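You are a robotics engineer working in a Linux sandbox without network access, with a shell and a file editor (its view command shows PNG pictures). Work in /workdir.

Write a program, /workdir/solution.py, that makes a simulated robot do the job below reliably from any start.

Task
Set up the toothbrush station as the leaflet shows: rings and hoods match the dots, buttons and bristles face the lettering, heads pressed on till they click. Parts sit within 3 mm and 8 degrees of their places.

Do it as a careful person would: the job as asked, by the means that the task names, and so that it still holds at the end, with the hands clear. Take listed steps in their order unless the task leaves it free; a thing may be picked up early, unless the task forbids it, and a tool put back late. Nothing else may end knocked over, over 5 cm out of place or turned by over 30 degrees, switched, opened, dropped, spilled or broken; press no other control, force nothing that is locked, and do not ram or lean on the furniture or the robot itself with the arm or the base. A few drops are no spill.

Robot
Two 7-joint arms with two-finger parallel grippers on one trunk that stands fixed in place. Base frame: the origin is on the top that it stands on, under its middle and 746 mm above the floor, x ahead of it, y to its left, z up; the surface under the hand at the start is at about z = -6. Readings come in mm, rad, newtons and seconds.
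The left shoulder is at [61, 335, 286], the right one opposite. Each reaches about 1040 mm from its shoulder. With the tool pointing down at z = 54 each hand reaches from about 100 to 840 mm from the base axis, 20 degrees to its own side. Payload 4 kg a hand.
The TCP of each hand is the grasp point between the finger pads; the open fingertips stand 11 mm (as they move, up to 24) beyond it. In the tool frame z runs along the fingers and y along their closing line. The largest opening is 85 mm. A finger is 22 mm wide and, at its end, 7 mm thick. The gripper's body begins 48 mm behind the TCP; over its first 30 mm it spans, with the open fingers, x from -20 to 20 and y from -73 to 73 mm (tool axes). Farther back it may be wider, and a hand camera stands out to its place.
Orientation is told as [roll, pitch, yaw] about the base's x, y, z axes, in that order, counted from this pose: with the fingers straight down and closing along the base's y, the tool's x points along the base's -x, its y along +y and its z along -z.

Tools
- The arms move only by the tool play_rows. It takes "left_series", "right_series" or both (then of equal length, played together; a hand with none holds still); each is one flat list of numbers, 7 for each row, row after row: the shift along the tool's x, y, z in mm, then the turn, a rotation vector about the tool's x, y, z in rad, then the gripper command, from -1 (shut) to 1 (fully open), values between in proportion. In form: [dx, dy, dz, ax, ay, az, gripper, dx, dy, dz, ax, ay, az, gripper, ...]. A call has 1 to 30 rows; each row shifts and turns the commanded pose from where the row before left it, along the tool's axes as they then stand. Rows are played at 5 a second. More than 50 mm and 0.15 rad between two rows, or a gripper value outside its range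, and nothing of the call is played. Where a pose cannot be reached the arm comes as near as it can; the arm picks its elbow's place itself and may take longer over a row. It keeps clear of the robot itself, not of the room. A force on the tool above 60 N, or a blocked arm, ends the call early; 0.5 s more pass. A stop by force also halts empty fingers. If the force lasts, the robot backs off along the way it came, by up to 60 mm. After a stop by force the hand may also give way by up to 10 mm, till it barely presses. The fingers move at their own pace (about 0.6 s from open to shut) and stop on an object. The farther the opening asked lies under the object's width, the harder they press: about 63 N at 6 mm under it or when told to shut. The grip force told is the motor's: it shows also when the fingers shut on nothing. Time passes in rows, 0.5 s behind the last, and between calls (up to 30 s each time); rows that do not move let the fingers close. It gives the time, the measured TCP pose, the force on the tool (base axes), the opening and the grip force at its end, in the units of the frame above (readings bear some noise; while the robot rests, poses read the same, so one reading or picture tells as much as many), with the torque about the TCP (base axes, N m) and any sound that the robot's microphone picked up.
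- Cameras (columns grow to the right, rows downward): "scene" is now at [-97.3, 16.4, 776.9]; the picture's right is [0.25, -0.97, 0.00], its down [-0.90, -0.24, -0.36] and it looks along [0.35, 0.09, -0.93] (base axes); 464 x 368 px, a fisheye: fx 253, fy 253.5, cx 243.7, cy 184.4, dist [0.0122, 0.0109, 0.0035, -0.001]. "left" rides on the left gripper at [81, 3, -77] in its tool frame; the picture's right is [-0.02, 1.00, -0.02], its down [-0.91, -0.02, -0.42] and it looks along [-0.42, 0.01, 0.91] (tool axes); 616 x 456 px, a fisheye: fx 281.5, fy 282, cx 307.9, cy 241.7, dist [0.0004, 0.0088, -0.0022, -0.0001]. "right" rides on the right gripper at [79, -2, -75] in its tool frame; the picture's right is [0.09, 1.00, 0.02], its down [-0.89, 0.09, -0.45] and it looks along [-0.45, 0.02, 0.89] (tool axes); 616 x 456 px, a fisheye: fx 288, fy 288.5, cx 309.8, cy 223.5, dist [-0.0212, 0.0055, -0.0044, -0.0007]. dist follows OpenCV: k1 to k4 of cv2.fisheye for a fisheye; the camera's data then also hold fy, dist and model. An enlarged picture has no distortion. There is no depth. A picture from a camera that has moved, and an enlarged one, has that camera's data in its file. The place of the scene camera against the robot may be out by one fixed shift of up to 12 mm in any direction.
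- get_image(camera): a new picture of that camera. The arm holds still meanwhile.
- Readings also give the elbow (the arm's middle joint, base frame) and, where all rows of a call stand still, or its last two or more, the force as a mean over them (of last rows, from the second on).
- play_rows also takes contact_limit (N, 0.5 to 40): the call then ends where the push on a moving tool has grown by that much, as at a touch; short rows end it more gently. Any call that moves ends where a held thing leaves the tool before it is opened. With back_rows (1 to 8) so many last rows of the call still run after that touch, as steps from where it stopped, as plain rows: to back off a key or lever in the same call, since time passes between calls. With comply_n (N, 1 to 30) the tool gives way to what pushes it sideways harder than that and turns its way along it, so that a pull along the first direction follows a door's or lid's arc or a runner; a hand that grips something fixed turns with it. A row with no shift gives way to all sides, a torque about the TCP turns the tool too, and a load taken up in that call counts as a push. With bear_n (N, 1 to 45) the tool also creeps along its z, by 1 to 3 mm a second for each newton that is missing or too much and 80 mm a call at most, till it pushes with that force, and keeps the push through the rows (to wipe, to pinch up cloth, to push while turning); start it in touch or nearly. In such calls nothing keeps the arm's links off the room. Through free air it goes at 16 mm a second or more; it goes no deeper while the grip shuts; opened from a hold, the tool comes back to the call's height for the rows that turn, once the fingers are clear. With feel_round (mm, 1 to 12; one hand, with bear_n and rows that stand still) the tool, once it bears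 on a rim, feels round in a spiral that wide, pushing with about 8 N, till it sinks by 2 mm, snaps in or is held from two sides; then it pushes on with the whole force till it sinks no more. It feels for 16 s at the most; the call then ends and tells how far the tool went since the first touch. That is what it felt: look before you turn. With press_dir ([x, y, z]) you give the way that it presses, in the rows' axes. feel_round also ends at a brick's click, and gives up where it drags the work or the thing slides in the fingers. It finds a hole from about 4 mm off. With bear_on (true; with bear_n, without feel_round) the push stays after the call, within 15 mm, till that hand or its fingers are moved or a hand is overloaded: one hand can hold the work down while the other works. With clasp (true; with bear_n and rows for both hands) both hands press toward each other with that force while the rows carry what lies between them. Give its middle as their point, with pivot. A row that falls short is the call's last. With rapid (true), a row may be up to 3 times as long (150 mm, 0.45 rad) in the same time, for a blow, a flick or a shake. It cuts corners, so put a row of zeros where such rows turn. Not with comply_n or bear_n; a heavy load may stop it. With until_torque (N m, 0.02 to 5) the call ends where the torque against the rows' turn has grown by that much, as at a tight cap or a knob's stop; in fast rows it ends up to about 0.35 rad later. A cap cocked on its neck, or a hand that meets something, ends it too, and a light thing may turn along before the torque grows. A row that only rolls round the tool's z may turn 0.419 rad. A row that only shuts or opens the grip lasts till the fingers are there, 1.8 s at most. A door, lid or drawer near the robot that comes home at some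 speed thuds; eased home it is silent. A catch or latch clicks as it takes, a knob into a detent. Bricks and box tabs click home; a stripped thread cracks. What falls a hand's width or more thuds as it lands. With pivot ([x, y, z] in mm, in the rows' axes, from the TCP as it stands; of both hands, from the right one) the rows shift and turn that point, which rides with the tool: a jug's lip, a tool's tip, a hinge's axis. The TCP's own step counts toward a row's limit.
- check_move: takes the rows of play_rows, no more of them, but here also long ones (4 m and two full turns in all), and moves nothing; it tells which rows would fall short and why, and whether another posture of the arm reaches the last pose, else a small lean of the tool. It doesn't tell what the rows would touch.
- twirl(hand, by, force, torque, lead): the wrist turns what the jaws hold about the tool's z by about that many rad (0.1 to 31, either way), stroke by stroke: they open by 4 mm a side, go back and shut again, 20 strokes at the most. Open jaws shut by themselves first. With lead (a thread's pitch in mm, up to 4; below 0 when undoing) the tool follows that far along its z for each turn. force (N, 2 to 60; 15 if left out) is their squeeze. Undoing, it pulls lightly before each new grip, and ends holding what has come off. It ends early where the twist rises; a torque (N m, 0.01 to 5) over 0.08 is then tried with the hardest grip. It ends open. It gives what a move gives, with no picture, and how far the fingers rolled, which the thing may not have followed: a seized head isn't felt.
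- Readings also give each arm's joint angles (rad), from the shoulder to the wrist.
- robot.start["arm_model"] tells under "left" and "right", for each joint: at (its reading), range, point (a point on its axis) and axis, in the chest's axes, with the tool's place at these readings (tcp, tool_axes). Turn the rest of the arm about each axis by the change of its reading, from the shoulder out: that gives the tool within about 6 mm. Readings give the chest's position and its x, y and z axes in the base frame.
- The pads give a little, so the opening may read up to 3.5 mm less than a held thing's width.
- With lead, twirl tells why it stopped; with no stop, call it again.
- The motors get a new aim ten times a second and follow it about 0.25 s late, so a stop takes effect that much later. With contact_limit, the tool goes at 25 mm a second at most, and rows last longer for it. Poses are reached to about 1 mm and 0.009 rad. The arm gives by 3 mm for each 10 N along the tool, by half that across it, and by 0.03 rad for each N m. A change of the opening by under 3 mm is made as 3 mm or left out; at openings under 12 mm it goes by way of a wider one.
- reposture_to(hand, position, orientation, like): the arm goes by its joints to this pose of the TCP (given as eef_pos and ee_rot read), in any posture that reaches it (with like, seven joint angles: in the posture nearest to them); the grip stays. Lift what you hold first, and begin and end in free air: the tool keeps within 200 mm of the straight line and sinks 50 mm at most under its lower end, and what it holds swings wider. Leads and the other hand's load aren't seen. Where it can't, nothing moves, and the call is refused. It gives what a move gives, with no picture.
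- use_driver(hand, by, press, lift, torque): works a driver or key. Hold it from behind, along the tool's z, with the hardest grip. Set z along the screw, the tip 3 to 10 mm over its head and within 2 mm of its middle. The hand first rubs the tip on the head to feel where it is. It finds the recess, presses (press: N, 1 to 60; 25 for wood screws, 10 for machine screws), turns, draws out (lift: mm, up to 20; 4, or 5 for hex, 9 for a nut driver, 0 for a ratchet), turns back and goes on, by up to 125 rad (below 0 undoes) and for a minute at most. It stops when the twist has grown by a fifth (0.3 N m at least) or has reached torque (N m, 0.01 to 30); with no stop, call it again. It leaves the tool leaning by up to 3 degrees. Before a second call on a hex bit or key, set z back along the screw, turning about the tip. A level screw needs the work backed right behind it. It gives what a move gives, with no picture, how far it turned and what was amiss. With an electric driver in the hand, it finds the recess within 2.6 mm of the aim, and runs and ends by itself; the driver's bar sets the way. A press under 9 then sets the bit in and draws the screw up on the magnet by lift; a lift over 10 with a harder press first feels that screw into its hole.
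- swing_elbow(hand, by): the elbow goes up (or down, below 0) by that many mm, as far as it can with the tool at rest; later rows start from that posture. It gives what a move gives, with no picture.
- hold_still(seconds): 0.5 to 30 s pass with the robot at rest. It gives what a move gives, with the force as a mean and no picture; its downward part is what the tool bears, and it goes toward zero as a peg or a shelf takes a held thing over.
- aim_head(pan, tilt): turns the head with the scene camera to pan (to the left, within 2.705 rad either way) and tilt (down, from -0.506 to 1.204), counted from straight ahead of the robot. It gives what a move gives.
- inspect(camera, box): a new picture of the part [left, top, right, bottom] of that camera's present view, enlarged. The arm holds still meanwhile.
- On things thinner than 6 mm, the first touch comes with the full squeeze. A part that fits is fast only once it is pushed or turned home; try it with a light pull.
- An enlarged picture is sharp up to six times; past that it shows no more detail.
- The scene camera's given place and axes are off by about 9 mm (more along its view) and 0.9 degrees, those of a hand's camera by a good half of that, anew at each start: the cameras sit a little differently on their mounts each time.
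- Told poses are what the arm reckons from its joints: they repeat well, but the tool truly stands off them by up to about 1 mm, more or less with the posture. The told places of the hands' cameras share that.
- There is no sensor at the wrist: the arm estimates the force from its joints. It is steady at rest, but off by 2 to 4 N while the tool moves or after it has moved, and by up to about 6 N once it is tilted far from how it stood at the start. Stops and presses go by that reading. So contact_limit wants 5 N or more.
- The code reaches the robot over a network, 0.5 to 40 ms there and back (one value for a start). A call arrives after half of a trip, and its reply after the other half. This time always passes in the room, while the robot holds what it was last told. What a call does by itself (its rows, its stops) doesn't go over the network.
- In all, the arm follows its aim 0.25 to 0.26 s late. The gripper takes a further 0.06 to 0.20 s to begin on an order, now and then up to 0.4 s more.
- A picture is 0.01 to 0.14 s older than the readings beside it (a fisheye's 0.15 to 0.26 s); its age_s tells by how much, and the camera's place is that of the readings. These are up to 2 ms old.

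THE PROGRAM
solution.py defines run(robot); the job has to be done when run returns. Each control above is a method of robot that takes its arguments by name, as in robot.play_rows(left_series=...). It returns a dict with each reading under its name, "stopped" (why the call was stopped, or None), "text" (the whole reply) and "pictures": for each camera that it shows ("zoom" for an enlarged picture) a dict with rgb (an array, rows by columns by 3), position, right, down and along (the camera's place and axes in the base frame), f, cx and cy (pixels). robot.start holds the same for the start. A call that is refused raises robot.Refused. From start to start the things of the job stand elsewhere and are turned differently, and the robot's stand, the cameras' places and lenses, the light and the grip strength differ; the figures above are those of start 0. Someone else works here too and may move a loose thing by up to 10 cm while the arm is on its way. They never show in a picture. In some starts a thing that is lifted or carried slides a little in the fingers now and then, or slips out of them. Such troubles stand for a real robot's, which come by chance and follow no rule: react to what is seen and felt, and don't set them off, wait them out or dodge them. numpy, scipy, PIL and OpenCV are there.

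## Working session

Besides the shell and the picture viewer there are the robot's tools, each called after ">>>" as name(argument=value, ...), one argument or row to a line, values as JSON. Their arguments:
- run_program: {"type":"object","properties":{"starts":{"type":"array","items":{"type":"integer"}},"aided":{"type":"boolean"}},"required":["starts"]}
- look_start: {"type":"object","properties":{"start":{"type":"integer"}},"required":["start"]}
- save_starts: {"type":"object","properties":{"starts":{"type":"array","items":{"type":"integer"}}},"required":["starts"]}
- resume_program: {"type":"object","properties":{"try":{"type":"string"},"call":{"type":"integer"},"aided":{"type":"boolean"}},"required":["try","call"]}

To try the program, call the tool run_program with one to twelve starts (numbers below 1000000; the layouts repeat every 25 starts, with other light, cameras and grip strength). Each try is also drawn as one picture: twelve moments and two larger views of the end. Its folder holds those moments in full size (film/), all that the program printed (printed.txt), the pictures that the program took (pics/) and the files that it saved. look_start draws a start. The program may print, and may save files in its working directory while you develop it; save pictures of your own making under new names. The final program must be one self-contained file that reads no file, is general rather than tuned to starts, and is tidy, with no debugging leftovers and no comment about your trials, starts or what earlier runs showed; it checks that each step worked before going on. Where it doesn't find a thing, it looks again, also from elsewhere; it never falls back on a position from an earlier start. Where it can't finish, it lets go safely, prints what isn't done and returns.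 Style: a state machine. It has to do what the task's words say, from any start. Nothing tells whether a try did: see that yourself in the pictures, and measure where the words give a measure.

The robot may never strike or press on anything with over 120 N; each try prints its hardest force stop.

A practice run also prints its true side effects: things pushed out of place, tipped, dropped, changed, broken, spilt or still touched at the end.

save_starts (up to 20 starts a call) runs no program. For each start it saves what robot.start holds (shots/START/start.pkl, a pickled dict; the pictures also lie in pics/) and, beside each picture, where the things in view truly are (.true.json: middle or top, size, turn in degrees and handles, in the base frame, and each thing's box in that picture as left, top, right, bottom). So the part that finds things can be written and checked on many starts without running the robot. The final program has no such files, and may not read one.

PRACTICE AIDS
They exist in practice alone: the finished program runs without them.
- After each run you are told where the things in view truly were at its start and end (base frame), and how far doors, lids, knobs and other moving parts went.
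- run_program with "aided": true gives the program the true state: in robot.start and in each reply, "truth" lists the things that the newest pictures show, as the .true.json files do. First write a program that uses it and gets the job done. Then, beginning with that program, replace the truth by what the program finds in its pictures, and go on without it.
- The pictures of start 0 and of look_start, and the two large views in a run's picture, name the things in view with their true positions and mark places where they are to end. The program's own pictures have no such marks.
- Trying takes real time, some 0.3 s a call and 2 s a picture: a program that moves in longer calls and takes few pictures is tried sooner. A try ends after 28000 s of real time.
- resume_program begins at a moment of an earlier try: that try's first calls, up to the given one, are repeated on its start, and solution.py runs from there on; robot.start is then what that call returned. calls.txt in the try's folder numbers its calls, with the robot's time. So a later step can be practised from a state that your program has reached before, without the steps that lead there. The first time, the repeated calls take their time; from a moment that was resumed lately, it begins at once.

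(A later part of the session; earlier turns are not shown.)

```bash
cd /workdir && cat src/a_*.py src/b_*.py src/c_*.py
```

```text
"""Sets up the toothbrush station: timer and tray, beakers, handles, rings, heads, hoods.

Lengths are in mm, angles in rad, poses are 4x4 matrices in the base frame. A part's own frame
has its origin in the middle of its foot, z up and its front (button, bristles) toward -y.
"""
import collections
import contextlib
import copy
import enum
import functools
import itertools

import cv2
import numpy as np
from scipy.optimize import least_squares
from scipy.spatial import ConvexHull
from scipy.spatial.transform import Rotation

# ---------------------------------------------------------------- geometry

X, Y, Z = np.eye(3)
QUARTER = np.pi / 2


def turn(vector):
    """The pose that turns by a rotation vector."""
    pose = np.eye(4)
    pose[:3, :3] = cv2.Rodrigues(np.array(vector, float))[0]
    return pose


def shift(vector):
    pose = np.eye(4)
    pose[:3, 3] = vector
    return pose


def standing(position, yaw=0.0):
    return shift(position) @ turn(Z * yaw)


def at_height(pose, z):
    return shift(Z * (z - pose[2, 3])) @ pose


def inverse(pose):
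    back = np.eye(4)
    back[:3, :3] = pose[:3, :3].T
    back[:3, 3] = -pose[:3, 3] @ pose[:3, :3]
    return back


def apply(pose, points):
    return np.asarray(points, float) @ pose[:3, :3].T + pose[:3, 3]


def rotvec(pose):
    return Rotation.from_matrix(pose[:3, :3]).as_rotvec()


def apart(first, second, distance, angle):
    """Whether two poses differ by more than that."""
    return norm((first - second)[:3, 3]) > distance or norm(rotvec(inverse(first) @ second)) > angle


def heading(vector):
    return float(np.arctan2(vector[1], vector[0]))


def yaw_of(pose):
    return heading(pose[:, 0])


def lean_of(pose):
    return float(np.arccos(np.clip(pose[2, 2], -1, 1)))


def wrap(angle, period=2 * np.pi):
    return (angle + period / 2) % period - period / 2


def norm(vectors):
    return np.linalg.norm(vectors, axis=-1)


def unit(vectors):
    return vectors / np.maximum(norm(vectors), 1e-9)[..., None]


def outline(z, half_x, half_y=None, corner=None, at=(0.0, 0.0), steps=7):
    """Points round a level rounded rectangle; round a circle if only half_x is given."""
    if half_y is None:
        half_y = corner = half_x
    points = []
    for quarter, (sx, sy) in enumerate(((1, 1), (-1, 1), (-1, -1), (1, -1))):
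        for angle in (quarter + np.linspace(0, 1, steps + 1)) * np.pi / 2:
            points.append((at[0] + sx * (half_x - corner) + corner * np.cos(angle),
                           at[1] + sy * (half_y - corner) + corner * np.sin(angle), z))
    points = np.array(points)
    return points[norm(points - np.roll(points, 1, 0)) > 1e-6]


def corners(xs, ys, zs):
    return np.array(list(itertools.product(xs, ys, zs)), float)


def ball(centre, radius):
    """Points all round a centre."""
    return centre + radius * unit(corners((-1, 0, 1), (-1, 0, 1), (-1, 0, 1)))


def grid(xs, ys, z):
    """Points of a level plane, indexed [y, x]."""
    gx, gy = np.meshgrid(xs, ys)
    return np.stack([gx, gy, np.full(gx.shape, float(z))], -1)


def peaks(score, radius, floor, most):
    """Indices of the highest local maxima of a map, the best first."""
    score = score.astype(np.float32)
    size = 2 * radius + 1
    top = (score >= cv2.dilate(score, np.ones((size, size), np.uint8))) & (score > floor)
    found = []
    for index in np.argwhere(top)[np.argsort(-score[top])]:
        if all(np.abs(index - other).max() > radius for other in found):
            found.append(index)
            if len(found) == most:
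                break
    return [tuple(index) for index in found]
# ---------------------------------------------------------------- the parts' shapes


class Solid:
    """A convex body of one paint."""

    def __init__(self, paint, *points, planes=None):
        self.paint = paint
        self.points = np.vstack(points)
        self.planes = np.unique(ConvexHull(self.points).equations.round(5), axis=0) if planes is None else planes

    def moved(self, pose):
        return Solid(self.paint, apply(pose, self.points), planes=self.planes @ inverse(pose))

    def scaled(self, scale):
        return Solid(self.paint, self.points * scale, planes=self.planes * [1, 1, 1, scale])

    def skin(self, spacing):
        """Points all over the surface."""
        patches = [self.points]
        for triangle in self.points[ConvexHull(self.points).simplices]:
            count = int(2 * norm(triangle - np.roll(triangle, 1, 0)).max() / spacing) + 1
            weights = [(i, j, count - i - j) for i in range(count + 1) for j in range(count + 1 - i)]
            patches.append(np.array(weights) @ triangle / count)
        points = np.vstack(patches)
        return points[np.unique((points // spacing).astype(int), axis=0, return_index=True)[1]]

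    def hides(self, points, eye, margin=0.0):
        """Which points are out of the eye's sight behind this body, grown by margin."""
        height = points @ self.planes[:, :3].T + self.planes[:, 3] - margin
        rise = (eye - points) @ self.planes[:, :3].T
        rise[np.abs(rise) < 1e-9] = 1e-9
        crossing = -height / rise
        enter = np.where(rise < 0, crossing, 0.0).max(-1)
        leave = np.where(rise > 0, crossing, 1.0).min(-1)
        return np.maximum(enter, 0.0) < np.minimum(leave, 1.0)


class Shape:
    """Solids, and marks: closed curves on the surface, each with the direction that it faces."""

    def __init__(self, solids, marks=()):
        self.solids = solids
        self.marks = marks
        self.points = np.vstack([solid.points for solid in solids])
        self.middle = (self.points.min(0) + self.points.max(0)) / 2
        self.radius = norm(self.points - self.middle).max()

    def scaled(self, scale):
        return Shape([solid.scaled(scale) for solid in self.solids],
                     [(curve * scale, facing) for curve, facing in self.marks])


def lathe(paint, *profile):
    """A round solid through (z, radius) sections."""
    return Solid(paint, *(outline(z, radius) for z, radius in profile))


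def loft(paint, *sections):
    """A solid through (z, half x, half y, corner radius) sections."""
    return Solid(paint, *(outline(*section, steps=4) for section in sections))


def on_front(y, z, *size):
    """A mark on a face that looks toward -y."""
    return outline(y, *size, at=(0, z))[:, [0, 2, 1]], -Y


STATION_TOP = 34.0
WELL_FLOOR = 12.0
COLUMNS = (-75.0, -25.0, 25.0, 75.0)
SOCKET_Y = 28.0
DOTS = np.array([(x, -2.0, STATION_TOP + 0.4) for x in COLUMNS])
DOT_RADIUS = 7.5
WELLS = ([("timer", (72, -37), (14.1,)), ("tray", (-30, -37), (57, 18, 10))]
         + [("beaker", (x, 0), (26.5,)) for x in (135, -135)]
         + [("handle", (x, SOCKET_Y), (15.1, 16.6, 9.1)) for x in COLUMNS[::-1]])
OWN_SIZE = ("leaflet", "board")
SYMMETRY = {"timer": 24, "beaker": 24, "ring": 24, "tray": 2, "hood": 2, "rack": 2, "board": 2,
            "handle": 1, "head": 1, "station": 1, "leaflet": 1}
RACK_SOCKETS = np.array([(x, 0.0, 6.0) for x in (-84, -28, 28, 84)])

SHAPES = {
    "timer": Shape([lathe("pink", (0, 11), (1, 12), (13, 12), (13.7, 11.3)),
                    lathe("pink", (58.3, 11.3), (59, 12), (71, 12), (72, 11)),
                    lathe("pink", (13.7, 8), (24, 8), (36, 1)), lathe("pink", (36, 1), (48, 8), (58.3, 8))],
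                   [(outline(72, 11), Z)]),
    "tray": Shape([loft("black", (34, 53, 13.8, 6.4), (34.1, 53, 13.8, 6.4)),
                   loft("steel", (0, 53, 14.5, 7), (34, 55, 15.8, 8.3))]),
    "beaker": Shape([lathe("cream", (0, 21.7), (2, 23.2), (78, 27.1))], [(outline(78, 25.1), Z)]),
    "handle": Shape([loft("white", (0, 11, 12.5, 6), (2, 13, 14.5, 8), (101, 12.8, 14.5, 8), (126, 10.9, 12.4, 7.5),
                          (128, 10.3, 11.8, 7)),
                     lathe("collar", (128, 7), (135.7, 7), (137, 5.7)),
                     lathe("steel", (137, 2), (160, 2), (161, 1))],
                    [on_front(-14.7, 68, 7, 28, 1), on_front(-15.5, 85, 5)]),
    "ring": Shape([lathe("own", (0, 10), (0.8, 10.7), (8.8, 10.7))], [(outline(8.8, 7.4), Z), (outline(0, 8), -Z)]),
    "head": Shape([lathe("white", (0, 8.5), (4, 8.5), (14, 6.4)),
                   lathe("white", (14, 6.4), (31, 5.4), (52, 3.3), (55, 3.3)),
                   loft("white", (55, 5, 2.8, 1), (56, 5.8, 3.5, 1.5), (76.3, 5.8, 3.5, 1.5), (77.3, 5, 2.8, 1)),
                   Solid("white", corners((-5.3, 5.3), (-12, -3), (56.5, 76)))]),
    "hood": Shape([loft("own", (0, 9.3, 10.9, 3.6), (27.2, 9.2, 10.8, 3.7), (29, 7.4, 9.1, 2))],
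                  [(outline(0, 7, 8.8, 1.5), -Z)]),
    "station": Shape([loft("grey", (0, 170, 62, 3), (STATION_TOP, 170, 62, 3))],
                     [(outline(z, DOT_RADIUS, at=(x, y)), Z) for x, y, z in DOTS]
                     + [(outline(STATION_TOP, *size, at=at), Z) for _, at, size in WELLS]),
    "rack": Shape([loft("wood", (0, 117, 29, 1), (25, 117, 29, 1))],
                  [(outline(25, 16.5, 18, 4, at=at), Z) for at in RACK_SOCKETS]),
    "board": Shape([loft("wood", (0, 110, 75, 1), (10, 110, 75, 1))]),
    "leaflet": Shape([Solid("white", corners((-210, 210), (0, 4), [4]), corners((-210, 210), (149, 153), [261])),
                      Solid("white", corners((-210, 210), (0, 186), (0, 4)))]),
}


class Thing:
    """A part or a piece of the surroundings, where it is believed to be."""

    def __init__(self, kind, scale, pose, colour=None):
        self.kind = kind
        self.scale = scale
        self.pose = pose
        self.colour = colour
        self.shape = SHAPES[kind].scaled(scale)
        self.paint = colour or self.shape.solids[0].paint

    def __str__(self):
        return f"{self.colour} {self.kind}" if self.colour else self.kind

    def at(self, pose):
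        """The same thing at another pose."""
        twin = copy.copy(self)
        twin.pose = pose
        return twin

    def grown(self, share):
        return Thing(self.kind, self.scale * (1 + share), self.pose, self.colour) if share else self

    @property
    def middle(self):
        return apply(self.pose, self.shape.middle)

    @property
    def bottom(self):
        return self.points()[:, 2].min()

    @property
    def top(self):
        return self.points()[:, 2].max()

    def point(self, nominal):
        return apply(self.pose, np.asarray(nominal, float) * self.scale)

    def points(self):
        return apply(self.pose, self.shape.points)

    def solids(self):
        return [solid.moved(self.pose) for solid in self.shape.solids]
# ---------------------------------------------------------------- pictures

# Vivid paints: hue and its spread in degrees, least saturation.
HUES = {"red": (351, 22, 0.5), "yellow": (285, 13, 0.7), "green": (218, 33, 0.33), "blue": (126, 27, 0.38),
        "pink": (26, 17, 0.28), "wood": (310, 16, 0.33)}
# Pale paints: redness, blueness and their spread, range of brightness.
GREYS = {"white": (0.07, -0.06, 0.11, -1.0, 2.0), "cream": (0.11, -0.27, 0.17, -1.7, 2.0),
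         "black": (0.05, -0.02, 0.17, -9.0, -0.8)}


def sample(image, pixels):
    """Interpolates an image at pixels[..., (column, row)]; zero outside of it."""
    flat = np.asarray(pixels, np.float32).reshape(-1, 2)
    count = len(flat)
    padded = np.zeros((count // 1024 + 1, 1024, 2), np.float32)
    padded.reshape(-1, 2)[:count] = np.clip(flat, -9, 9999)
    values = cv2.remap(image, padded, None, cv2.INTER_LINEAR).astype(np.float32)
    return values.reshape(-1, *image.shape[2:])[:count].reshape(np.shape(pixels)[:-1] + image.shape[2:])


def tone_of(rgb):
    """Logarithmic colour: redness and blueness against green, and brightness."""
    level = np.log(np.asarray(rgb, np.float32) + 6)
    return np.stack([level[..., 0] - level[..., 1], level[..., 2] - level[..., 1], level.mean(-1)], -1)


def ramp(value, zero, one):
    return np.clip((value - zero) / (one - zero), 0, 1)


def likenesses(tone):
    """For each paint, how much tones look like it. They are counted from the tone of the station's top."""
    red, blue, light = cv2.split(tone)
    saturation, angle = cv2.cartToPolar(red, blue, angleInDegrees=True)
    for paint, (hue, spread, vivid) in HUES.items():
        off = 180 - np.abs(np.abs(angle - hue) - 180)
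        yield paint, ramp(off, spread + 5, spread - 5) * ramp(saturation, 0.75 * vivid, 1.25 * vivid)
    for paint, (redness, blueness, spread, too_dark, too_light) in GREYS.items():
        yield paint, (ramp(cv2.magnitude(red - redness, blue - blueness), spread + 0.03, spread - 0.03)
                      * ramp(light, too_dark - 0.15, too_dark + 0.15) * ramp(light, too_light + 0.15, too_light - 0.15))


class Camera:
    """What is known of one camera: its lens, the errors of its mount and of its arm, its colour cast."""

    def __init__(self, name, picture):
        self.name = name
        self.focal = np.array([picture["f"], picture["fy"]])
        self.centre = np.array([picture["cx"], picture["cy"]])
        self.distortion = np.array(picture["dist"])
        self.size = np.array(picture["rgb"].shape[1::-1])
        self.correction = np.eye(4)
        self.bias = np.zeros(3)
        self.white = np.zeros(3, np.float32)

    def box(self, points):
        """The square of the fisheye picture round points that are given in the camera's frame."""
        radial = np.maximum(norm(points[:, :2]), 1e-9)
        angle = np.minimum(np.arctan2(radial, points[:, 2]), 1.0)
        bent = angle * (1 + (angle[:, None] ** np.array([2, 4, 6, 8])) @ self.distortion)
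        pixels = points[:, :2] * (bent / radial)[:, None] * self.focal + self.centre
        half = np.clip(np.ptp(pixels, axis=0).max() / 2, 30, self.size[1] / 2 - 20)
        middle = np.clip((pixels.min(0) + pixels.max(0)) / 2, half, self.size - half)
        return [float(v) for v in (*(middle - half), *(middle + half))]


def told_pose(picture):
    pose = shift(picture["position"])
    axes = np.array([picture["right"], picture["down"], picture["along"]]).T
    pose[:3, :3] = Rotation.from_matrix(axes).as_matrix()
    return pose


class View:
    """An enlarged (pinhole) picture. screens are the solids of the robot that stand in it."""

    def __init__(self, camera, picture, screens=()):
        self.camera = camera
        self.told = told_pose(picture)
        self.focal = picture["f"]
        self.centre = np.array([picture["cx"], picture["cy"]])
        self.rgb = cv2.GaussianBlur(picture["rgb"], (0, 0), 0.8)
        self.size = np.array(self.rgb.shape[1::-1])
        self.screens = list(screens)
        self.settle()

    def settle(self):
        """Takes over what is now known of the camera."""
        self.pose = shift(self.camera.bias) @ self.told @ self.camera.correction
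        self.eye = self.pose[:3, 3]
        lens = np.array([[self.focal, 0, self.centre[0]], [0, self.focal, self.centre[1]], [0, 0, 1]])
        self.matrix = lens @ inverse(self.pose)[:3]
        self.layers = {}

    def layer(self, paint):
        """How much each pixel looks like a paint, from 0 to 255; "clear" is 255 where no screen stands."""
        if not self.layers:
            clear = self.layers["clear"] = np.full(self.rgb.shape[:2], 255, np.uint8)
            for solid in self.screens:
                cv2.fillConvexPoly(clear, cv2.convexHull(self.project(solid.points).astype(np.int32)), 0)
            for name, share in likenesses(tone_of(self.rgb) - self.camera.white):
                self.layers[name] = (share * clear).astype(np.uint8)
        return self.layers[paint]

    def share(self, paint, pixels):
        return sample(self.layer(paint), pixels) / 255

    def project(self, points):
        image = points @ self.matrix[:, :3].T + self.matrix[:, 3]
        return image[..., :2] / np.maximum(image[..., 2:], 1.0)

    def contains(self, pixels, margin=2):
        return ((pixels >= margin) & (pixels < self.size - 1 - margin)).all(-1)

    def shows(self, points):
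        return self.share("clear", self.project(points)) > 0.5

    def pixels_per_mm(self, points):
        return self.focal / np.maximum(points @ self.matrix[2, :3] + self.matrix[2, 3], 1.0)
```

```bash
cd /workdir && cat src/d_*.py src/e_*.py
```

```text
# ---------------------------------------------------------------- the station and the cameras' errors

DOT_TONES = {"red": (1.2, -0.1), "yellow": (0.3, -1.3), "green": (-0.8, -0.6), "blue": (-0.4, 0.5)}


def find_station(view, z):
    """Looks for the row of four coloured dots at about height z. Returns the station or None."""
    step = 2.0
    plane = grid(np.arange(0, 640, step), np.arange(-500, 500, step), z)
    pixels = view.project(plane)
    tone = sample(tone_of(view.rgb), pixels)
    chroma = np.ascontiguousarray(tone[..., :2])
    spot = norm(cv2.GaussianBlur(chroma, (0, 0), 3 / step) - cv2.GaussianBlur(chroma, (0, 0), 8 / step))
    spot *= view.contains(pixels, 8)
    found = peaks(spot, 6, 0.12, 60)
    if len(found) < 4:
        return None
    spots = np.array([plane[index] for index in found])
    best = 0.03, None
    for first, last in itertools.permutations(spots, 2):
        scale = norm(last - first) / (COLUMNS[-1] - COLUMNS[0])
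        if not 0.8 < scale < 1.2:
            continue
        gaps = norm(np.linspace(first, last, 4)[:, None] - spots)
        if gaps.min(1).max() > 4:
            continue
        pose = standing((first + last) / 2, heading(last - first)) @ shift(-DOTS.mean(0) * scale)
        station = Thing("station", scale, pose)

        def brightness(xs):
            points = station.point([(x, SOCKET_Y, STATION_TOP) for x in xs])
            return tone_of(sample(view.rgb, view.project(points)))[:, 2].mean()

        clearness = brightness((-50, 0, 50)) - brightness(COLUMNS)
        if clearness > best[0]:
            best = clearness, station
    return best[1]


def read_dot(view, station, index, reach):
    """Where one dot shows within reach of its expected place: (pixel, tone against the top) or None."""
    step = 0.4
    span = np.arange(-(reach + DOT_RADIUS + 2), reach + DOT_RADIUS + 2, step)
    plane = station.point(grid(span, span, 0) + DOTS[index])
    pixels = view.project(plane)
    if not view.contains(pixels).all():
        return None
    rgb = sample(view.rgb, pixels)
    chroma = tone_of(rgb)[..., :2]
    chroma = chroma - np.median(chroma, (0, 1))
    vivid = cv2.GaussianBlur(norm(chroma), (0, 0), 1.5)
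    middle = np.unravel_index(cv2.GaussianBlur(vivid, (0, 0), 4 / step).argmax(), vivid.shape)
    labels = cv2.connectedComponents((vivid > vivid[middle] / 2).astype(np.uint8))[1]
    blob = (labels == labels[middle]).astype(np.uint8)
    brush = cv2.getStructuringElement(cv2.MORPH_ELLIPSE, (11, 11))
    core, wide = cv2.erode(blob, brush) > 0, cv2.dilate(blob, brush)
    around = cv2.dilate(wide, np.ones((5, 5), np.uint8)) > wide
    if vivid[middle] < 0.25 or not core.any() or not around.any():
        return None
    dot, top = np.median(rgb[core], 0), np.median(rgb[around], 0)
    across = dot - top * (dot @ top) / (top @ top)
    share = np.where(core, 1.0, np.clip((rgb @ across / (dot @ across) - 0.2) / 0.6, 0, 1) * wide)
    centre = (plane * share[..., None]).sum((0, 1)) / share.sum()
    disc = norm(plane - centre) < DOT_RADIUS * station.scale
    if np.abs(share - disc).sum() > 0.2 * disc.sum():
        return None
    return view.project(centre), (tone_of(dot) - tone_of(top))[:2]


def read_dots(views, station, reach):
    """All dots that show clearly, as (view, index, pixel, tone)."""
    seen = ((view, index, read_dot(view, station, index, reach)) for view in views for index in range(4))
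    return [(view, index, *dot) for view, index, dot in seen if dot]


def calibrate(sightings, station):
    """Fits the cameras' errors to dots seen from many sides. Returns the station and the mean misfit in mm."""
    views = list(dict.fromkeys(view for view, *_ in sightings))
    cameras = list(dict.fromkeys(view.camera for view in views))
    spread = np.array([5.0, 5.0, 7.0, 0.012, 0.012, 0.012, 0.8, 0.8, 0.8])

    def misfit(x):
        for camera, error in zip(cameras, x[5:].reshape(-1, 9) * spread):
            camera.correction, camera.bias = shift(error[:3]) @ turn(error[3:6]), error[6:]
        for view in views:
            view.settle()
        dots = apply(standing(x[:3], x[3]), DOTS * x[4])
        gaps = [(view.project(dots[index]) - pixel) / view.pixels_per_mm(dots[index])
                for view, index, pixel, _ in sightings]
        return np.concatenate(gaps + [0.4 * x[5:]])

    first = np.r_[station.pose[:3, 3], yaw_of(station.pose), station.scale, np.zeros(9 * len(cameras))]
    rough = least_squares(misfit, first, x_scale="jac").x
    best = least_squares(misfit, rough, x_scale="jac", loss="soft_l1", f_scale=0.6).x
    gaps = misfit(best)[:2 * len(sightings)].reshape(-1, 2)
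    return Thing("station", best[4], standing(best[:3], best[3])), float(norm(gaps).mean())


def balance(views, station):
    """Takes the tone of the station's top as each camera's neutral."""
    top = station.point([(x, y, STATION_TOP) for x in (-100, -50, 0, 50, 100) for y in (-2, 54)])
    for camera in {view.camera for view in views}:
        tones = [tone_of(sample(view.rgb, view.project(top)))[view.shows(top)] for view in views if view.camera is camera]
        camera.white = np.median(np.vstack(tones), 0)
    for view in views:
        view.settle()


def dot_colours(sightings):
    """The colours' names in the order of the station's columns."""
    tones = [np.median([tone for _, at, _, tone in sightings if at == index], 0) for index in range(4)]
    return max(itertools.permutations(DOT_TONES),
               key=lambda names: sum(unit(tone) @ unit(np.array(DOT_TONES[name])) for tone, name in zip(tones, names)))
# ---------------------------------------------------------------- fitting a shape to pictures

GRAZING = 0.12

Contour = collections.namedtuple("Contour", "points normals painted")


def trace(curve, view):
    """Evenly spaced points round the convex outline of some points, with its outward normals in the picture."""
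    pixels = view.project(curve)
    order = cv2.convexHull(pixels.astype(np.float32), returnPoints=False)[:, 0]
    sides = np.roll(pixels[order], -1, 0) - pixels[order]
    ends = np.cumsum(norm(sides))
    count = int(np.clip(2.5 * np.sqrt(ends[-1]), 8, 140))
    way = (np.arange(count) + 0.5) / count * ends[-1]
    side = np.searchsorted(ends, way)
    share = ((ends[side] - way) / np.maximum(norm(sides[side]), 1e-9))[:, None]
    points = curve[order][side] * share + np.roll(curve[order], -1, 0)[side] * (1 - share)
    return points, unit(sides[side])[:, ::-1] * (1, -1)


def contour(thing, view, blockers=()):
    """The edges of a thing that a view should show; painted tells those that border its main paint."""
    solids = thing.solids()
    curves = [solid.points for solid in solids]
    for curve, facing in thing.shape.marks:
        curve = apply(thing.pose, curve)
        if unit(view.eye - curve.mean(0)) @ thing.pose[:3, :3] @ facing > GRAZING:
            curves.append(curve)
    traces = [trace(curve, view) for curve in curves]
    points, normals = (np.vstack(column) for column in zip(*traces))
    owner = np.repeat(np.arange(len(traces)), [len(found) for found, _ in traces])
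    painted = np.isin(owner, [index for index, solid in enumerate(solids) if solid.paint == solids[0].paint])
    pixels = view.project(points)
    seen = view.contains(pixels, 6)
    for index, solid in enumerate(solids if len(solids) > 1 else ()):
        covered = solid.hides(points, view.eye, -0.2)
        if solid.paint == solids[0].paint:
            covered |= painted & solid.hides(points, 2 * points - view.eye, 0.1)
        seen &= ~covered | (owner == index)
    low, high = pixels.min(0), pixels.max(0)
    for solid in (*view.screens, *blockers):
        spread = view.project(solid.points)
        if (spread.min(0) < high).all() and (spread.max(0) > low).all():
            seen[seen] = ~solid.hides(points[seen], view.eye, 0.6)
    return Contour(points[seen], normals[seen], painted[seen])


def edges_near(view, edge, reach):
    """The clearest steps of colour across a contour: their offsets in mm and their strengths from 0 to 1."""
    zoom = view.pixels_per_mm(edge.points)
    span = int(max(reach * zoom.mean(), 3)) + 3
    steps = np.arange(-span, span + 1)
    lines = view.project(edge.points)[:, None] + edge.normals[:, None] * steps[:, None]
    along = edge.normals[:, None, ::-1] * (1.5, -1.5)
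    tone = tone_of(np.mean([sample(view.rgb, lines + side * along) for side in (-1, 0, 1)], 0) + 6)
    change = norm((tone[:, 4:] + tone[:, 3:-1] - tone[:, 1:-3] - tone[:, :-4]) * (1.0, 1.0, 0.5))
    change *= view.contains(lines[:, 2:-2], 4)
    before, here, after = change[:, :-2], change[:, 1:-1], change[:, 2:]
    height = np.where((here > before) & (here >= after), here, 0)
    offsets = steps[3:-3] + 0.5 * (after - before) / np.maximum(2 * here - before - after, 1e-6)
    rows, best = np.arange(len(height))[:, None], np.argsort(-height, 1)[:, :4]
    height = height[rows, best]
    strength = ramp(height, 0.04, 0.14) * np.sqrt(height / np.maximum(height[:, :1], 1e-6))
    return np.where(height > 0, offsets[rows, best], 0) / zoom[:, None], strength


def blur_of(view, edge):
    """How closely, in mm, a contour can be expected to meet the edges in a view."""
    zoom = view.pixels_per_mm(edge.points)
    return np.hypot(0.8 / zoom, 0.2 + view.focal / zoom / 1000)


def looks_round(thing, views):
    """Whether the views can't tell how a thing is turned about its own axis."""
    if thing.kind == "handle":
        return all(unit(thing.middle - view.eye) @ thing.pose[:3, 1] < 2 * GRAZING for view in views)
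    return SYMMETRY[thing.kind] > 2


def fit(thing, views, spread, blockers=(), frame=None, reach=3.0):
    """The thing moved onto the edges in views.

    spread tells how far it may be off: three shifts and three turns, along the axes of frame."""
    frame = shift(thing.point((0, 0, thing.shape.middle[2]))) if frame is None else frame
    spread = np.array([*spread, 0.03 * (thing.kind in OWN_SIZE)])
    if looks_round(thing, views) and abs(thing.pose[:3, 2] @ frame[:3, 2]) > 0.9:
        spread[5] = 0
    error = np.zeros(7)

    def moved():
        step = error * spread
        return thing.at(frame @ shift(step[:3]) @ turn(step[3:6]) @ inverse(frame) @ thing.pose).grown(step[6])

    for width in (reach, reach / 2, reach / 4):
        columns = []
        for view in views:
            edge = contour(moved(), view, blockers)
            if len(edge.points) < 6:
                continue
            pixels = view.project(edge.points)
            across = (edge.normals @ view.matrix[:2, :3]
                      - (edge.normals * pixels).sum(1)[:, None] * view.matrix[2, :3]) / view.focal
            lever = np.cross(edge.points - frame[:3, 3], across)
            swell = ((edge.points - thing.pose[:3, 3]) * across).sum(1)
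            slopes = np.column_stack([across @ frame[:3, :3], lever @ frame[:3, :3], swell]) * spread
            offsets, strength = edges_near(view, edge, max(width, 1.5))
            columns.append((slopes, offsets + (slopes @ error)[:, None], strength, blur_of(view, edge)))
        if not columns:
            break
        slopes, offsets, strength, blur = (np.concatenate(column) for column in zip(*columns))
        for slack in width * np.array([0.5, 0.5, 0.4, 0.3, 0.25, 0.2]):
            gaps = offsets - (slopes @ error)[:, None]
            weights = strength * np.exp(-0.5 * gaps ** 2 / (slack ** 2 + blur[:, None] ** 2))
            weights *= 0.25 / (weights.sum(1) + 0.15)[:, None] / blur[:, None] ** 2
            normal = slopes.T @ (slopes * weights.sum(1)[:, None]) + np.eye(7)
            error = np.linalg.solve(normal, slopes.T @ (weights * offsets).sum(1))
    return moved()


def agreement(thing, views, blockers=()):
    """The shares of a thing's visible contour that lie on edges and that have its paint inside."""
    hits, paints = [], []
    for view in views:
        edge = contour(thing, view, blockers)
        if len(edge.points) < 6:
            continue
        offsets, strength = edges_near(view, edge, 1.5)
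        blur = blur_of(view, edge)
        hits += list((np.minimum(1.5 * strength, 1) * np.exp(-0.25 * (offsets / blur[:, None]) ** 2)).max(1))
        depth = (blur + 0.7) * view.pixels_per_mm(edge.points)
        if thing.paint in (*HUES, *GREYS):
            inside = view.project(edge.points) - edge.normals * depth[:, None]
            paints += list(view.share(thing.paint, inside)[edge.painted])
    return sum(hits) / (len(hits) + 3), sum(paints) / (len(paints) + 3)


def best_fit(guesses, views, spread, blockers=(), frame=None):
    """Fits each guess. Returns the one that the views bear out best, the first if in doubt."""
    found = [fit(guess, views, spread, blockers, frame) for guess in guesses]
    scores = np.array([agreement(thing, views, blockers) for thing in found]) @ (1, 0.3)
    scores[0] += 0.05
    return found[scores.argmax()]
```

```bash
cd /workdir && cat src/f_*.py src/g_*.py src/h_*.py
```

```text
# ---------------------------------------------------------------- finding things

# The sides, other than the foot, on which a part can lie.
SIDES = {"timer": (X,), "beaker": (X,), "ring": (X,), "tray": (Y,), "hood": (X, Y, Z),
         "handle": (X, -X, Y, -Y), "head": (X, -X, Y, -Y)}
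ON_SUPPORT = (2, 2, 0.3, 0, 0, 0.2)


def resting(thing, down):
    """The thing lying on that side, with its middle above the origin."""
    planes = ConvexHull(thing.shape.points - thing.shape.middle).equations
    face = planes[(planes[:, :3] @ down / -planes[:, 3]).argmax()]
    roll = unit(np.cross(face[:3], -Z) + 1e-6 * X) * np.arccos(np.clip(-face[2], -1, 1))
    return thing.at(shift(Z * -face[3]) @ turn(roll) @ shift(-thing.shape.middle))


def spun(thing, angle):
    """The thing turned about the upright line through its middle."""
    return thing.at(standing(thing.middle, angle) @ shift(-thing.middle) @ thing.pose)


def blobs(thing, views, area, z, most):
    """Places in an area (two corners) at which all views show about as much of the paint as this thing has."""
    points = np.vstack([solid.points for solid in thing.solids() if solid.paint == thing.shape.solids[0].paint])
    size = np.sqrt(ConvexHull(points[:, :2]).volume / np.pi)
    step = max(size / 8, 2.5)
    cells = tuple(int(count) + 1 for count in (area[1] - area[0]) / step)
    low, height = z + points[:, 2].min(), np.ptp(points[:, 2])
    levels = (0.2, 0.5, 0.8) if height > 2.5 * size else (0.6,)
    sums = np.zeros((2, *cells[::-1]), np.float32)
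    for view, level in itertools.product(views, levels):
        plane = np.array([[step, 0, area[0][0]], [0, step, area[0][1]], [0, 0, low + level * height], [0, 0, 1]])
        for total, paint in zip(sums, (thing.paint, "clear")):
            total += cv2.warpPerspective(view.layer(paint), view.matrix @ plane, cells,
                                         flags=cv2.INTER_NEAREST | cv2.WARP_INVERSE_MAP)
    votes = (sums[0] / (sums[1] + 75 * len(levels))) ** 2
    score = cv2.GaussianBlur(votes, (0, 0), 0.6 * size / step) - cv2.GaussianBlur(votes, (0, 0), 1.6 * size / step)
    return [np.r_[area[0] + step * np.array(index[::-1]), 0] for index in peaks(score, int(size / step), 0.006, most)]


def best_views(thing, views, most=5, blockers=()):
    """The few views that show a thing most fully and sharply."""
    points = thing.points()[::len(thing.shape.points) // 24 + 1]
    worth = []
    for view in views:
        seen = view.shows(points)
        for solid in blockers if seen.any() else ():
            seen &= ~solid.hides(points, view.eye)
        worth.append(seen.mean() ** 2 * view.pixels_per_mm(thing.middle))
    return [views[index] for index in np.argsort(worth)[::-1][:most] if worth[index] > 0.02]


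def contrast(thing, views, shifts, depth, blockers=()):
    """For each shift of a thing, how much more of its paint lies inside its contour than outside."""
    total, weight = np.zeros(len(shifts)), 6.0
    for view in views:
        edge = contour(thing, view, blockers)
        some = np.flatnonzero(edge.painted)[::edge.painted.sum() // 48 + 1]
        pixels = view.project(edge.points[some] + shifts[:, None])
        across = edge.normals[some] * np.maximum(depth * view.pixels_per_mm(edge.points[some]), 1.5)[:, None]
        inside, outside = view.share(thing.paint, np.stack([pixels - across, pixels + 1.3 * across]))
        seen = view.share("clear", pixels + 1.3 * across)
        total += ((inside - outside) * seen).sum(1)
        weight = weight + seen.sum(1)
    return total / weight


def close_in(thing, views, blockers=(), period=0.0):
    """The thing shifted and turned on its support to where it stands out most, and how much it does."""
    radius = norm((thing.points() - thing.middle)[:, :2]).max()
    step = max(radius / 10, 1.5)
    angles = np.linspace(0, period, int(period * radius / step / 2) + 1, endpoint=False) if period > 1 else [0]
    growths = [0]
    for count in (4, 2, 2, 2):
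        span = np.arange(-count, count + 1) * step
        shifts = grid(span, span, 0).reshape(-1, 3)
        options = [spun(thing, angle).grown(growth) for angle in angles for growth in growths]
        scores = np.array([contrast(option, views, shifts, max(step, 1.2), blockers) for option in options])
        which, where = np.unravel_index(scores.argmax(), scores.shape)
        thing = options[which].at(shift(shifts[where]) @ options[which].pose)
        if scores.max() < 0.15 or step < 1:
            break
        changes = np.array([0, -1, 1]) * step / radius
        angles, growths = changes if period > 1 else [0], changes / 2 if thing.kind in OWN_SIZE else [0]
        step /= 2
    return thing, scores.max()


def shade(thing, views, blockers=()):
    """The evidence that a thing's first mark (a handle's panel, a hood's mouth) is dark wherever it should show."""
    curve, facing = thing.shape.marks[0]
    inner, outer = (apply(thing.pose, curve + unit(curve - curve.mean(0)) * (1.6 * side)) for side in (-1, 1))
    if thing.kind == "handle":
        inner, outer = (thing.point(corners((-x, x), [y], range(44, 96, 5))) for x, y in ((4, -14.7), (10, -12.7)))
    evidence = 0.0
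    for view in views:
        squareness = unit(view.eye - inner.mean(0)) @ thing.pose[:3, :3] @ facing
        seen = view.shows(inner) & view.shows(outer)
        for solid in blockers:
            seen[seen] = ~solid.hides(inner[seen], view.eye)
        inside, outside = (tone_of(sample(view.rgb, view.project(points)))[:, 2] for points in (inner, outer))
        evidence += ramp(squareness, 0.05, 0.35) * ((ramp(outside - inside, 0.05, 0.35) - 0.35) * seen).mean()
    return evidence


def oriented(thing, views, blockers=()):
    """Of the ways round that give about the same contour, the one that the views bear out."""
    if thing.kind == "handle":
        twists = [turn(Z * angle) for angle in np.arange(12) * np.pi / 6]
    elif thing.kind == "hood":
        twists = [turn(X * flip) @ turn(Z * angle) for flip in (0, np.pi) for angle in (0, QUARTER)]
    else:
        return thing
    middle = shift(thing.shape.middle)
    options = []
    for twist in twists:
        option = thing.at(thing.pose @ middle @ twist @ inverse(middle))
        option.pose = shift(Z * (thing.bottom - option.bottom)) @ option.pose
        options.append(fit(option, views, ON_SUPPORT, blockers))
    return max(options, key=lambda option: shade(option, views, blockers) + 4 * agreement(option, views, blockers)[0])
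# ---------------------------------------------------------------- the hand's body

FULL_OPENING = 85.0


def hand_pose(position, azimuth, tilt=0.0):
    """The tool pointing down with its camera toward azimuth; a tilt above 0 lowers the camera."""
    return standing(position, azimuth) @ turn(Y * tilt) @ turn(X * np.pi)


def tip_reach(opening):
    """How far the fingertips stand beyond the TCP."""
    return np.sqrt(57.0 ** 2 - (opening / 2 - 6) ** 2) - 32.7


@functools.lru_cache(None)
def finger_solids(opening):
    inner, tip = opening / 2, tip_reach(opening)
    elbow = 69 - 7 * (opening / FULL_OPENING) ** 2
    solids = []
    for side in (-1, 1):
        def plate(half, *section):
            return np.array([(x, side * y, z) for x in (-half, half) for y, z in section])

        pad = side * inner, side * (inner + 7.5)
        solids += [
            Solid("pad", corners((-11, 11), pad, (tip - 38, tip - 3.5)), corners((-7.5, 7.5), pad, [tip])),
            Solid("back", plate(8, (inner + 7, tip - 3), (inner + 14, tip - 6), (inner + 14, tip - 40),
                                (inner + 7, tip - 40))),
            Solid("knuckle", plate(13.5, (inner + 1, tip - 38), (inner + 14, tip - 37), (inner + 30, tip - 43),
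                                   (inner + 33, tip - 52), (inner + 1, tip - 52))),
            Solid("link", plate(19.5, (inner + 19, tip - 51), (inner + 24, tip - 44), (inner + 32, tip - 47),
                                (elbow + 6, -88), (elbow - 6, -94))),
            Solid("link", plate(19.5, (inner + 1, tip - 40), (inner + 13, tip - 40), (inner + 14, tip - 48),
                                (20, -80), (7, -76)))]
    return solids


PALM = Solid("palm", corners((-19, 19), (-22, 22), [-49]), corners((-19, 19), (-42, 42), (-75, -100)))
BODY_SOLIDS = [
    PALM,
    lathe("wrist", (-92, 38), (-260, 40), (-330, 48)),
    Solid("plug", corners((-58, -33), (-18, 18), (-83, -122))),
    Solid("camera", corners((62, 98), (-16, 16), (-76, -118))),
    Solid("visor", corners((30, 78), (-46, 46), (-133, -175)))]


@functools.lru_cache(None)
def hand_skin(opening):
    """Points all over the hand, in the tool's frame."""
    return np.vstack([solid.skin(8 if solid.paint == "link" else 4) for solid in finger_solids(opening)]
                     + [solid.skin(12) for solid in BODY_SOLIDS])


def lowest_point(pose, opening):
    return apply(pose, hand_skin(round(opening)))[:, 2].min()
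# ---------------------------------------------------------------- an arm

ROW_TIME = 0.2
TRAVEL_Z = 330.0
TOLD_ZERO = np.diag([-1.0, 1.0, -1.0])


class Halted(Exception):
    """A move ended before its goal."""


class Arm:
    """One arm with its hand camera. aim is the commanded pose of the tool, pose the measured one."""

    def __init__(self, robot, name):
        self.robot = robot
        self.name = name
        model = robot.start["arm_model"][name]
        axes, points = np.array(model["axis"]), np.array(model["point"])
        self.shoulder = np.array(robot.start["chest position"]) + (*points[0, :2], points[1, 2])
        self.side = np.sign(self.shoulder[1])
        links = np.diff([points[1], points[3], points[5], model["tcp"]], axis=0)
        self.links = norm(links)
        self.senses = np.sign([axes[0, 2], 1, 1, 1, axes[4] @ links[1], 1, axes[6] @ links[2]])
        self.asked = FULL_OPENING
        self.clicks = 0
        self.failed = []
        picture = robot.start["pictures"][name]
        self.camera = Camera(name, picture)
        self.read(robot.start)
        self.aim = self.pose
        self.mount = inverse(self.pose) @ told_pose(picture)

    def read(self, reply):
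        self.pose = shift(reply[f"{self.name}_eef_pos"] + self.camera.bias)
        self.pose[:3, :3] = Rotation.from_euler("xyz", reply[f"{self.name}_ee_rot"]).as_matrix() @ TOLD_ZERO
        self.force = np.array(reply.get(f"{self.name}_mean force", reply[f"{self.name}_ft_force"]))
        self.opening = reply[f"{self.name}_opening"]
        self.squeeze = reply[f"{self.name}_gripper_force"]
        self.joints = np.array(reply[f"{self.name}_joint angles"]) * self.senses
        self.text = reply["text"]
        self.clicks += any(sound in self.text.partition("heard:")[2] for sound in ("snap", "click"))

    def wrist(self, pose):
        """Where the wrist is at a pose of the tool, seen from the shoulder."""
        return pose[:3, 3] - pose[:3, 2] * self.links[2] - self.shoulder

    def posture(self, pose, strict=True):
        """The joint angles that reach a pose with the elbow straight up; if strict, None near a limit."""
        wrist = self.wrist(pose)
        upper, fore, _ = self.links
        span, pan = np.clip(norm(wrist), upper - fore + 1, upper + fore - 1), heading(wrist)
        lift = np.arccos(unit(wrist)[2]) - np.arccos((upper ** 2 + span ** 2 - fore ** 2) / (2 * upper * span))
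        bend = np.arccos((span ** 2 - upper ** 2 - fore ** 2) / (2 * upper * fore))
        rest = inverse(turn(Z * pan) @ turn(Y * (lift + bend))) @ pose @ turn(Z * np.pi)
        twist, nod, roll = heading(rest[:, 2]), lean_of(rest), np.arctan2(rest[2, 1], -rest[2, 0])
        within = (norm(wrist[:2]) > 90 and abs(pan) < 2.6 and 0.35 < bend < 2.47 and abs(twist) < 2.2
                  and 0.15 < nod < 1.95 and abs(roll) < 2.95)
        return np.array([pan, lift, 0.0, bend, twist, nod, roll]) if within or not strict else None

    def reached(self, posture):
        """The tool's pose at these joint angles."""
        pan, lift, swivel, bend, twist, nod, roll = posture
        upper, fore, tool = (Z * length for length in self.links)
        return (standing(self.shoulder, pan) @ turn(Y * lift) @ standing(upper, swivel) @ turn(Y * bend)
                @ standing(fore, twist) @ turn(Y * nod) @ standing(tool, roll + np.pi))

    def overhead(self, pose):
        """The pose at travel height above this one, leaning less if the wrist needs that; None out of reach."""
        pose = at_height(pose, TRAVEL_Z)
        for share in (0, 0.15, 0.3):
            option = pose @ turn(np.cross(pose[2, :3], Z) * share)
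            if self.posture(option) is not None:
                return option
        return None

    def arc(self, goal):
        """Poses at travel height, from above the tool to above a goal, that keep every joint in its range."""
        start, goal = (at_height(pose, TRAVEL_Z) if self.overhead(pose) is None else self.overhead(pose)
                       for pose in (self.aim, goal))
        first, last = self.posture(start, strict=False), self.posture(goal, strict=False)
        change = last - first
        way = abs(change[0]) * max(norm(self.wrist(pose)[:2]) for pose in (start, goal))
        count = max(way / 40, norm((goal - start)[:3, 3]) / 35, abs(change[6] - change[0]) / 0.12, abs(change[4]) / 0.12)
        return [at_height(self.reached(posture), TRAVEL_Z) for posture in np.linspace(first, last, int(count) + 2)]

    def rows(self, poses, speed, turn_speed):
        """Rows that lead from the commanded pose through poses in straight lines."""
        rows, last = [], self.aim
        for pose in poses:
            way, twist = pose[:3, 3] - last[:3, 3], rotvec(inverse(last) @ pose)
            count = int(max(norm(way) / speed, norm(twist) / turn_speed) / ROW_TIME) + 1
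            for index in range(count):
                axes = (last @ turn(twist * index / count))[:3, :3]
                rows.append([*(way @ axes / count), *(twist / count)])
            last = pose
        return rows

    def series(self, rows):
        command = np.clip(2 * self.asked / FULL_OPENING - 1, -1, 1)
        return {f"{self.name}_series": [float(value) for row in rows for value in (*row, command)]}

    def play(self, rows, goal, **options):
        """Plays rows that end at goal. Returns whether the tool got there."""
        for first in range(0, len(rows), 30):
            reply = self.robot.play_rows(**self.series(rows[first:first + 30]), **options)
            self.read(reply)
            if reply["stopped"] or "out of reach" in self.text:
                self.aim = self.pose
                return False
        arrived = norm((goal - self.pose)[:3, 3]) < 30
        self.aim = goal if arrived else self.pose
        return arrived

    def move(self, *poses, speed=240.0, turn_speed=0.73, settle=0):
        if not self.play(self.rows(poses, speed, turn_speed) + [np.zeros(6)] * settle, poses[-1]):
            raise Halted(self.text)

    def feel(self, pose):
        """Goes straight down toward a pose. Returns whether it was stopped on the way, as by a touch."""
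        if self.play(self.rows([pose], 25, 0.3), pose, contact_limit=8):
            return False
        self.aim = at_height(pose, self.pose[2, 3])
        return True

    def grip(self, opening):
        self.asked = opening
        self.play([np.zeros(6)], self.aim)

    def swing(self, pose, posture=None, splits=3):
        """Goes to a pose by the joints, which brings the elbow up. A way that is refused is halved."""
        posture = self.posture(pose, strict=False) if posture is None else posture
        angles = Rotation.from_matrix(pose[:3, :3] @ TOLD_ZERO).as_euler("xyz")
        try:
            reply = self.robot.reposture_to(hand=self.name, position=(pose[:3, 3] - self.camera.bias).tolist(),
                                            orientation=angles.tolist(), like=(posture * self.senses).tolist())
        except self.robot.Refused:
            if not splits:
                raise
            halfway = (self.joints + posture) / 2
            self.swing(at_height(self.reached(halfway), (self.aim + pose)[2, 3] / 2), halfway, splits - 1)
            self.swing(pose, posture, splits - 1)
        else:
            self.read(reply)
            self.aim = self.pose if reply["stopped"] else pose
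            if reply["stopped"]:
                raise Halted(self.text)

    def follow(self, poses):
        """Goes along a way. Where the upper arm stands upright, rows would let the elbow wander: it swings then."""
        postures = np.array([self.posture(pose, strict=False) for pose in (self.aim, *poses)])
        wandered = np.abs(self.joints - postures[0]).max() > 0.5
        if wandered or (postures[:, 1].min() < 0.15 and np.ptp(postures[:, 0]) > 0.1):
            height = max(TRAVEL_Z, *(pose[2, 3] for pose in poses))
            self.move(at_height(poses[0], height))
            self.swing(at_height(poses[-1], height))
            poses = poses[-1:]
        self.move(*poses, settle=2)

    def viewpoint(self, target, distance, azimuth, tilt):
        """The tool's pose at which the camera looks straight at a target from that far."""
        pose = hand_pose((0, 0, 0), azimuth, tilt)
        lens = pose @ self.mount
        return shift(target - lens[:3, 2] * distance - lens[:3, 3]) @ pose

    def before_lens(self, points):
        return apply(inverse(self.pose @ self.mount @ self.camera.correction), points)

    def faces(self, point):
        """Whether a point lies well within the camera's field."""
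        right, down, _ = unit(self.before_lens(point))
        return abs(right) < 0.64 and abs(down) < 0.5

    def look(self, points):
        """A view of the room round these points."""
        if apart(self.aim, self.pose, 1.7, 0.013):
            self.aim = self.pose
        reply = self.robot.inspect(camera=self.name, box=self.camera.box(self.before_lens(points)))
        hand = [solid.moved(self.pose) for solid in (PALM, *finger_solids(round(self.opening)))]
        return View(self.camera, reply["pictures"]["zoom"], hand)
```

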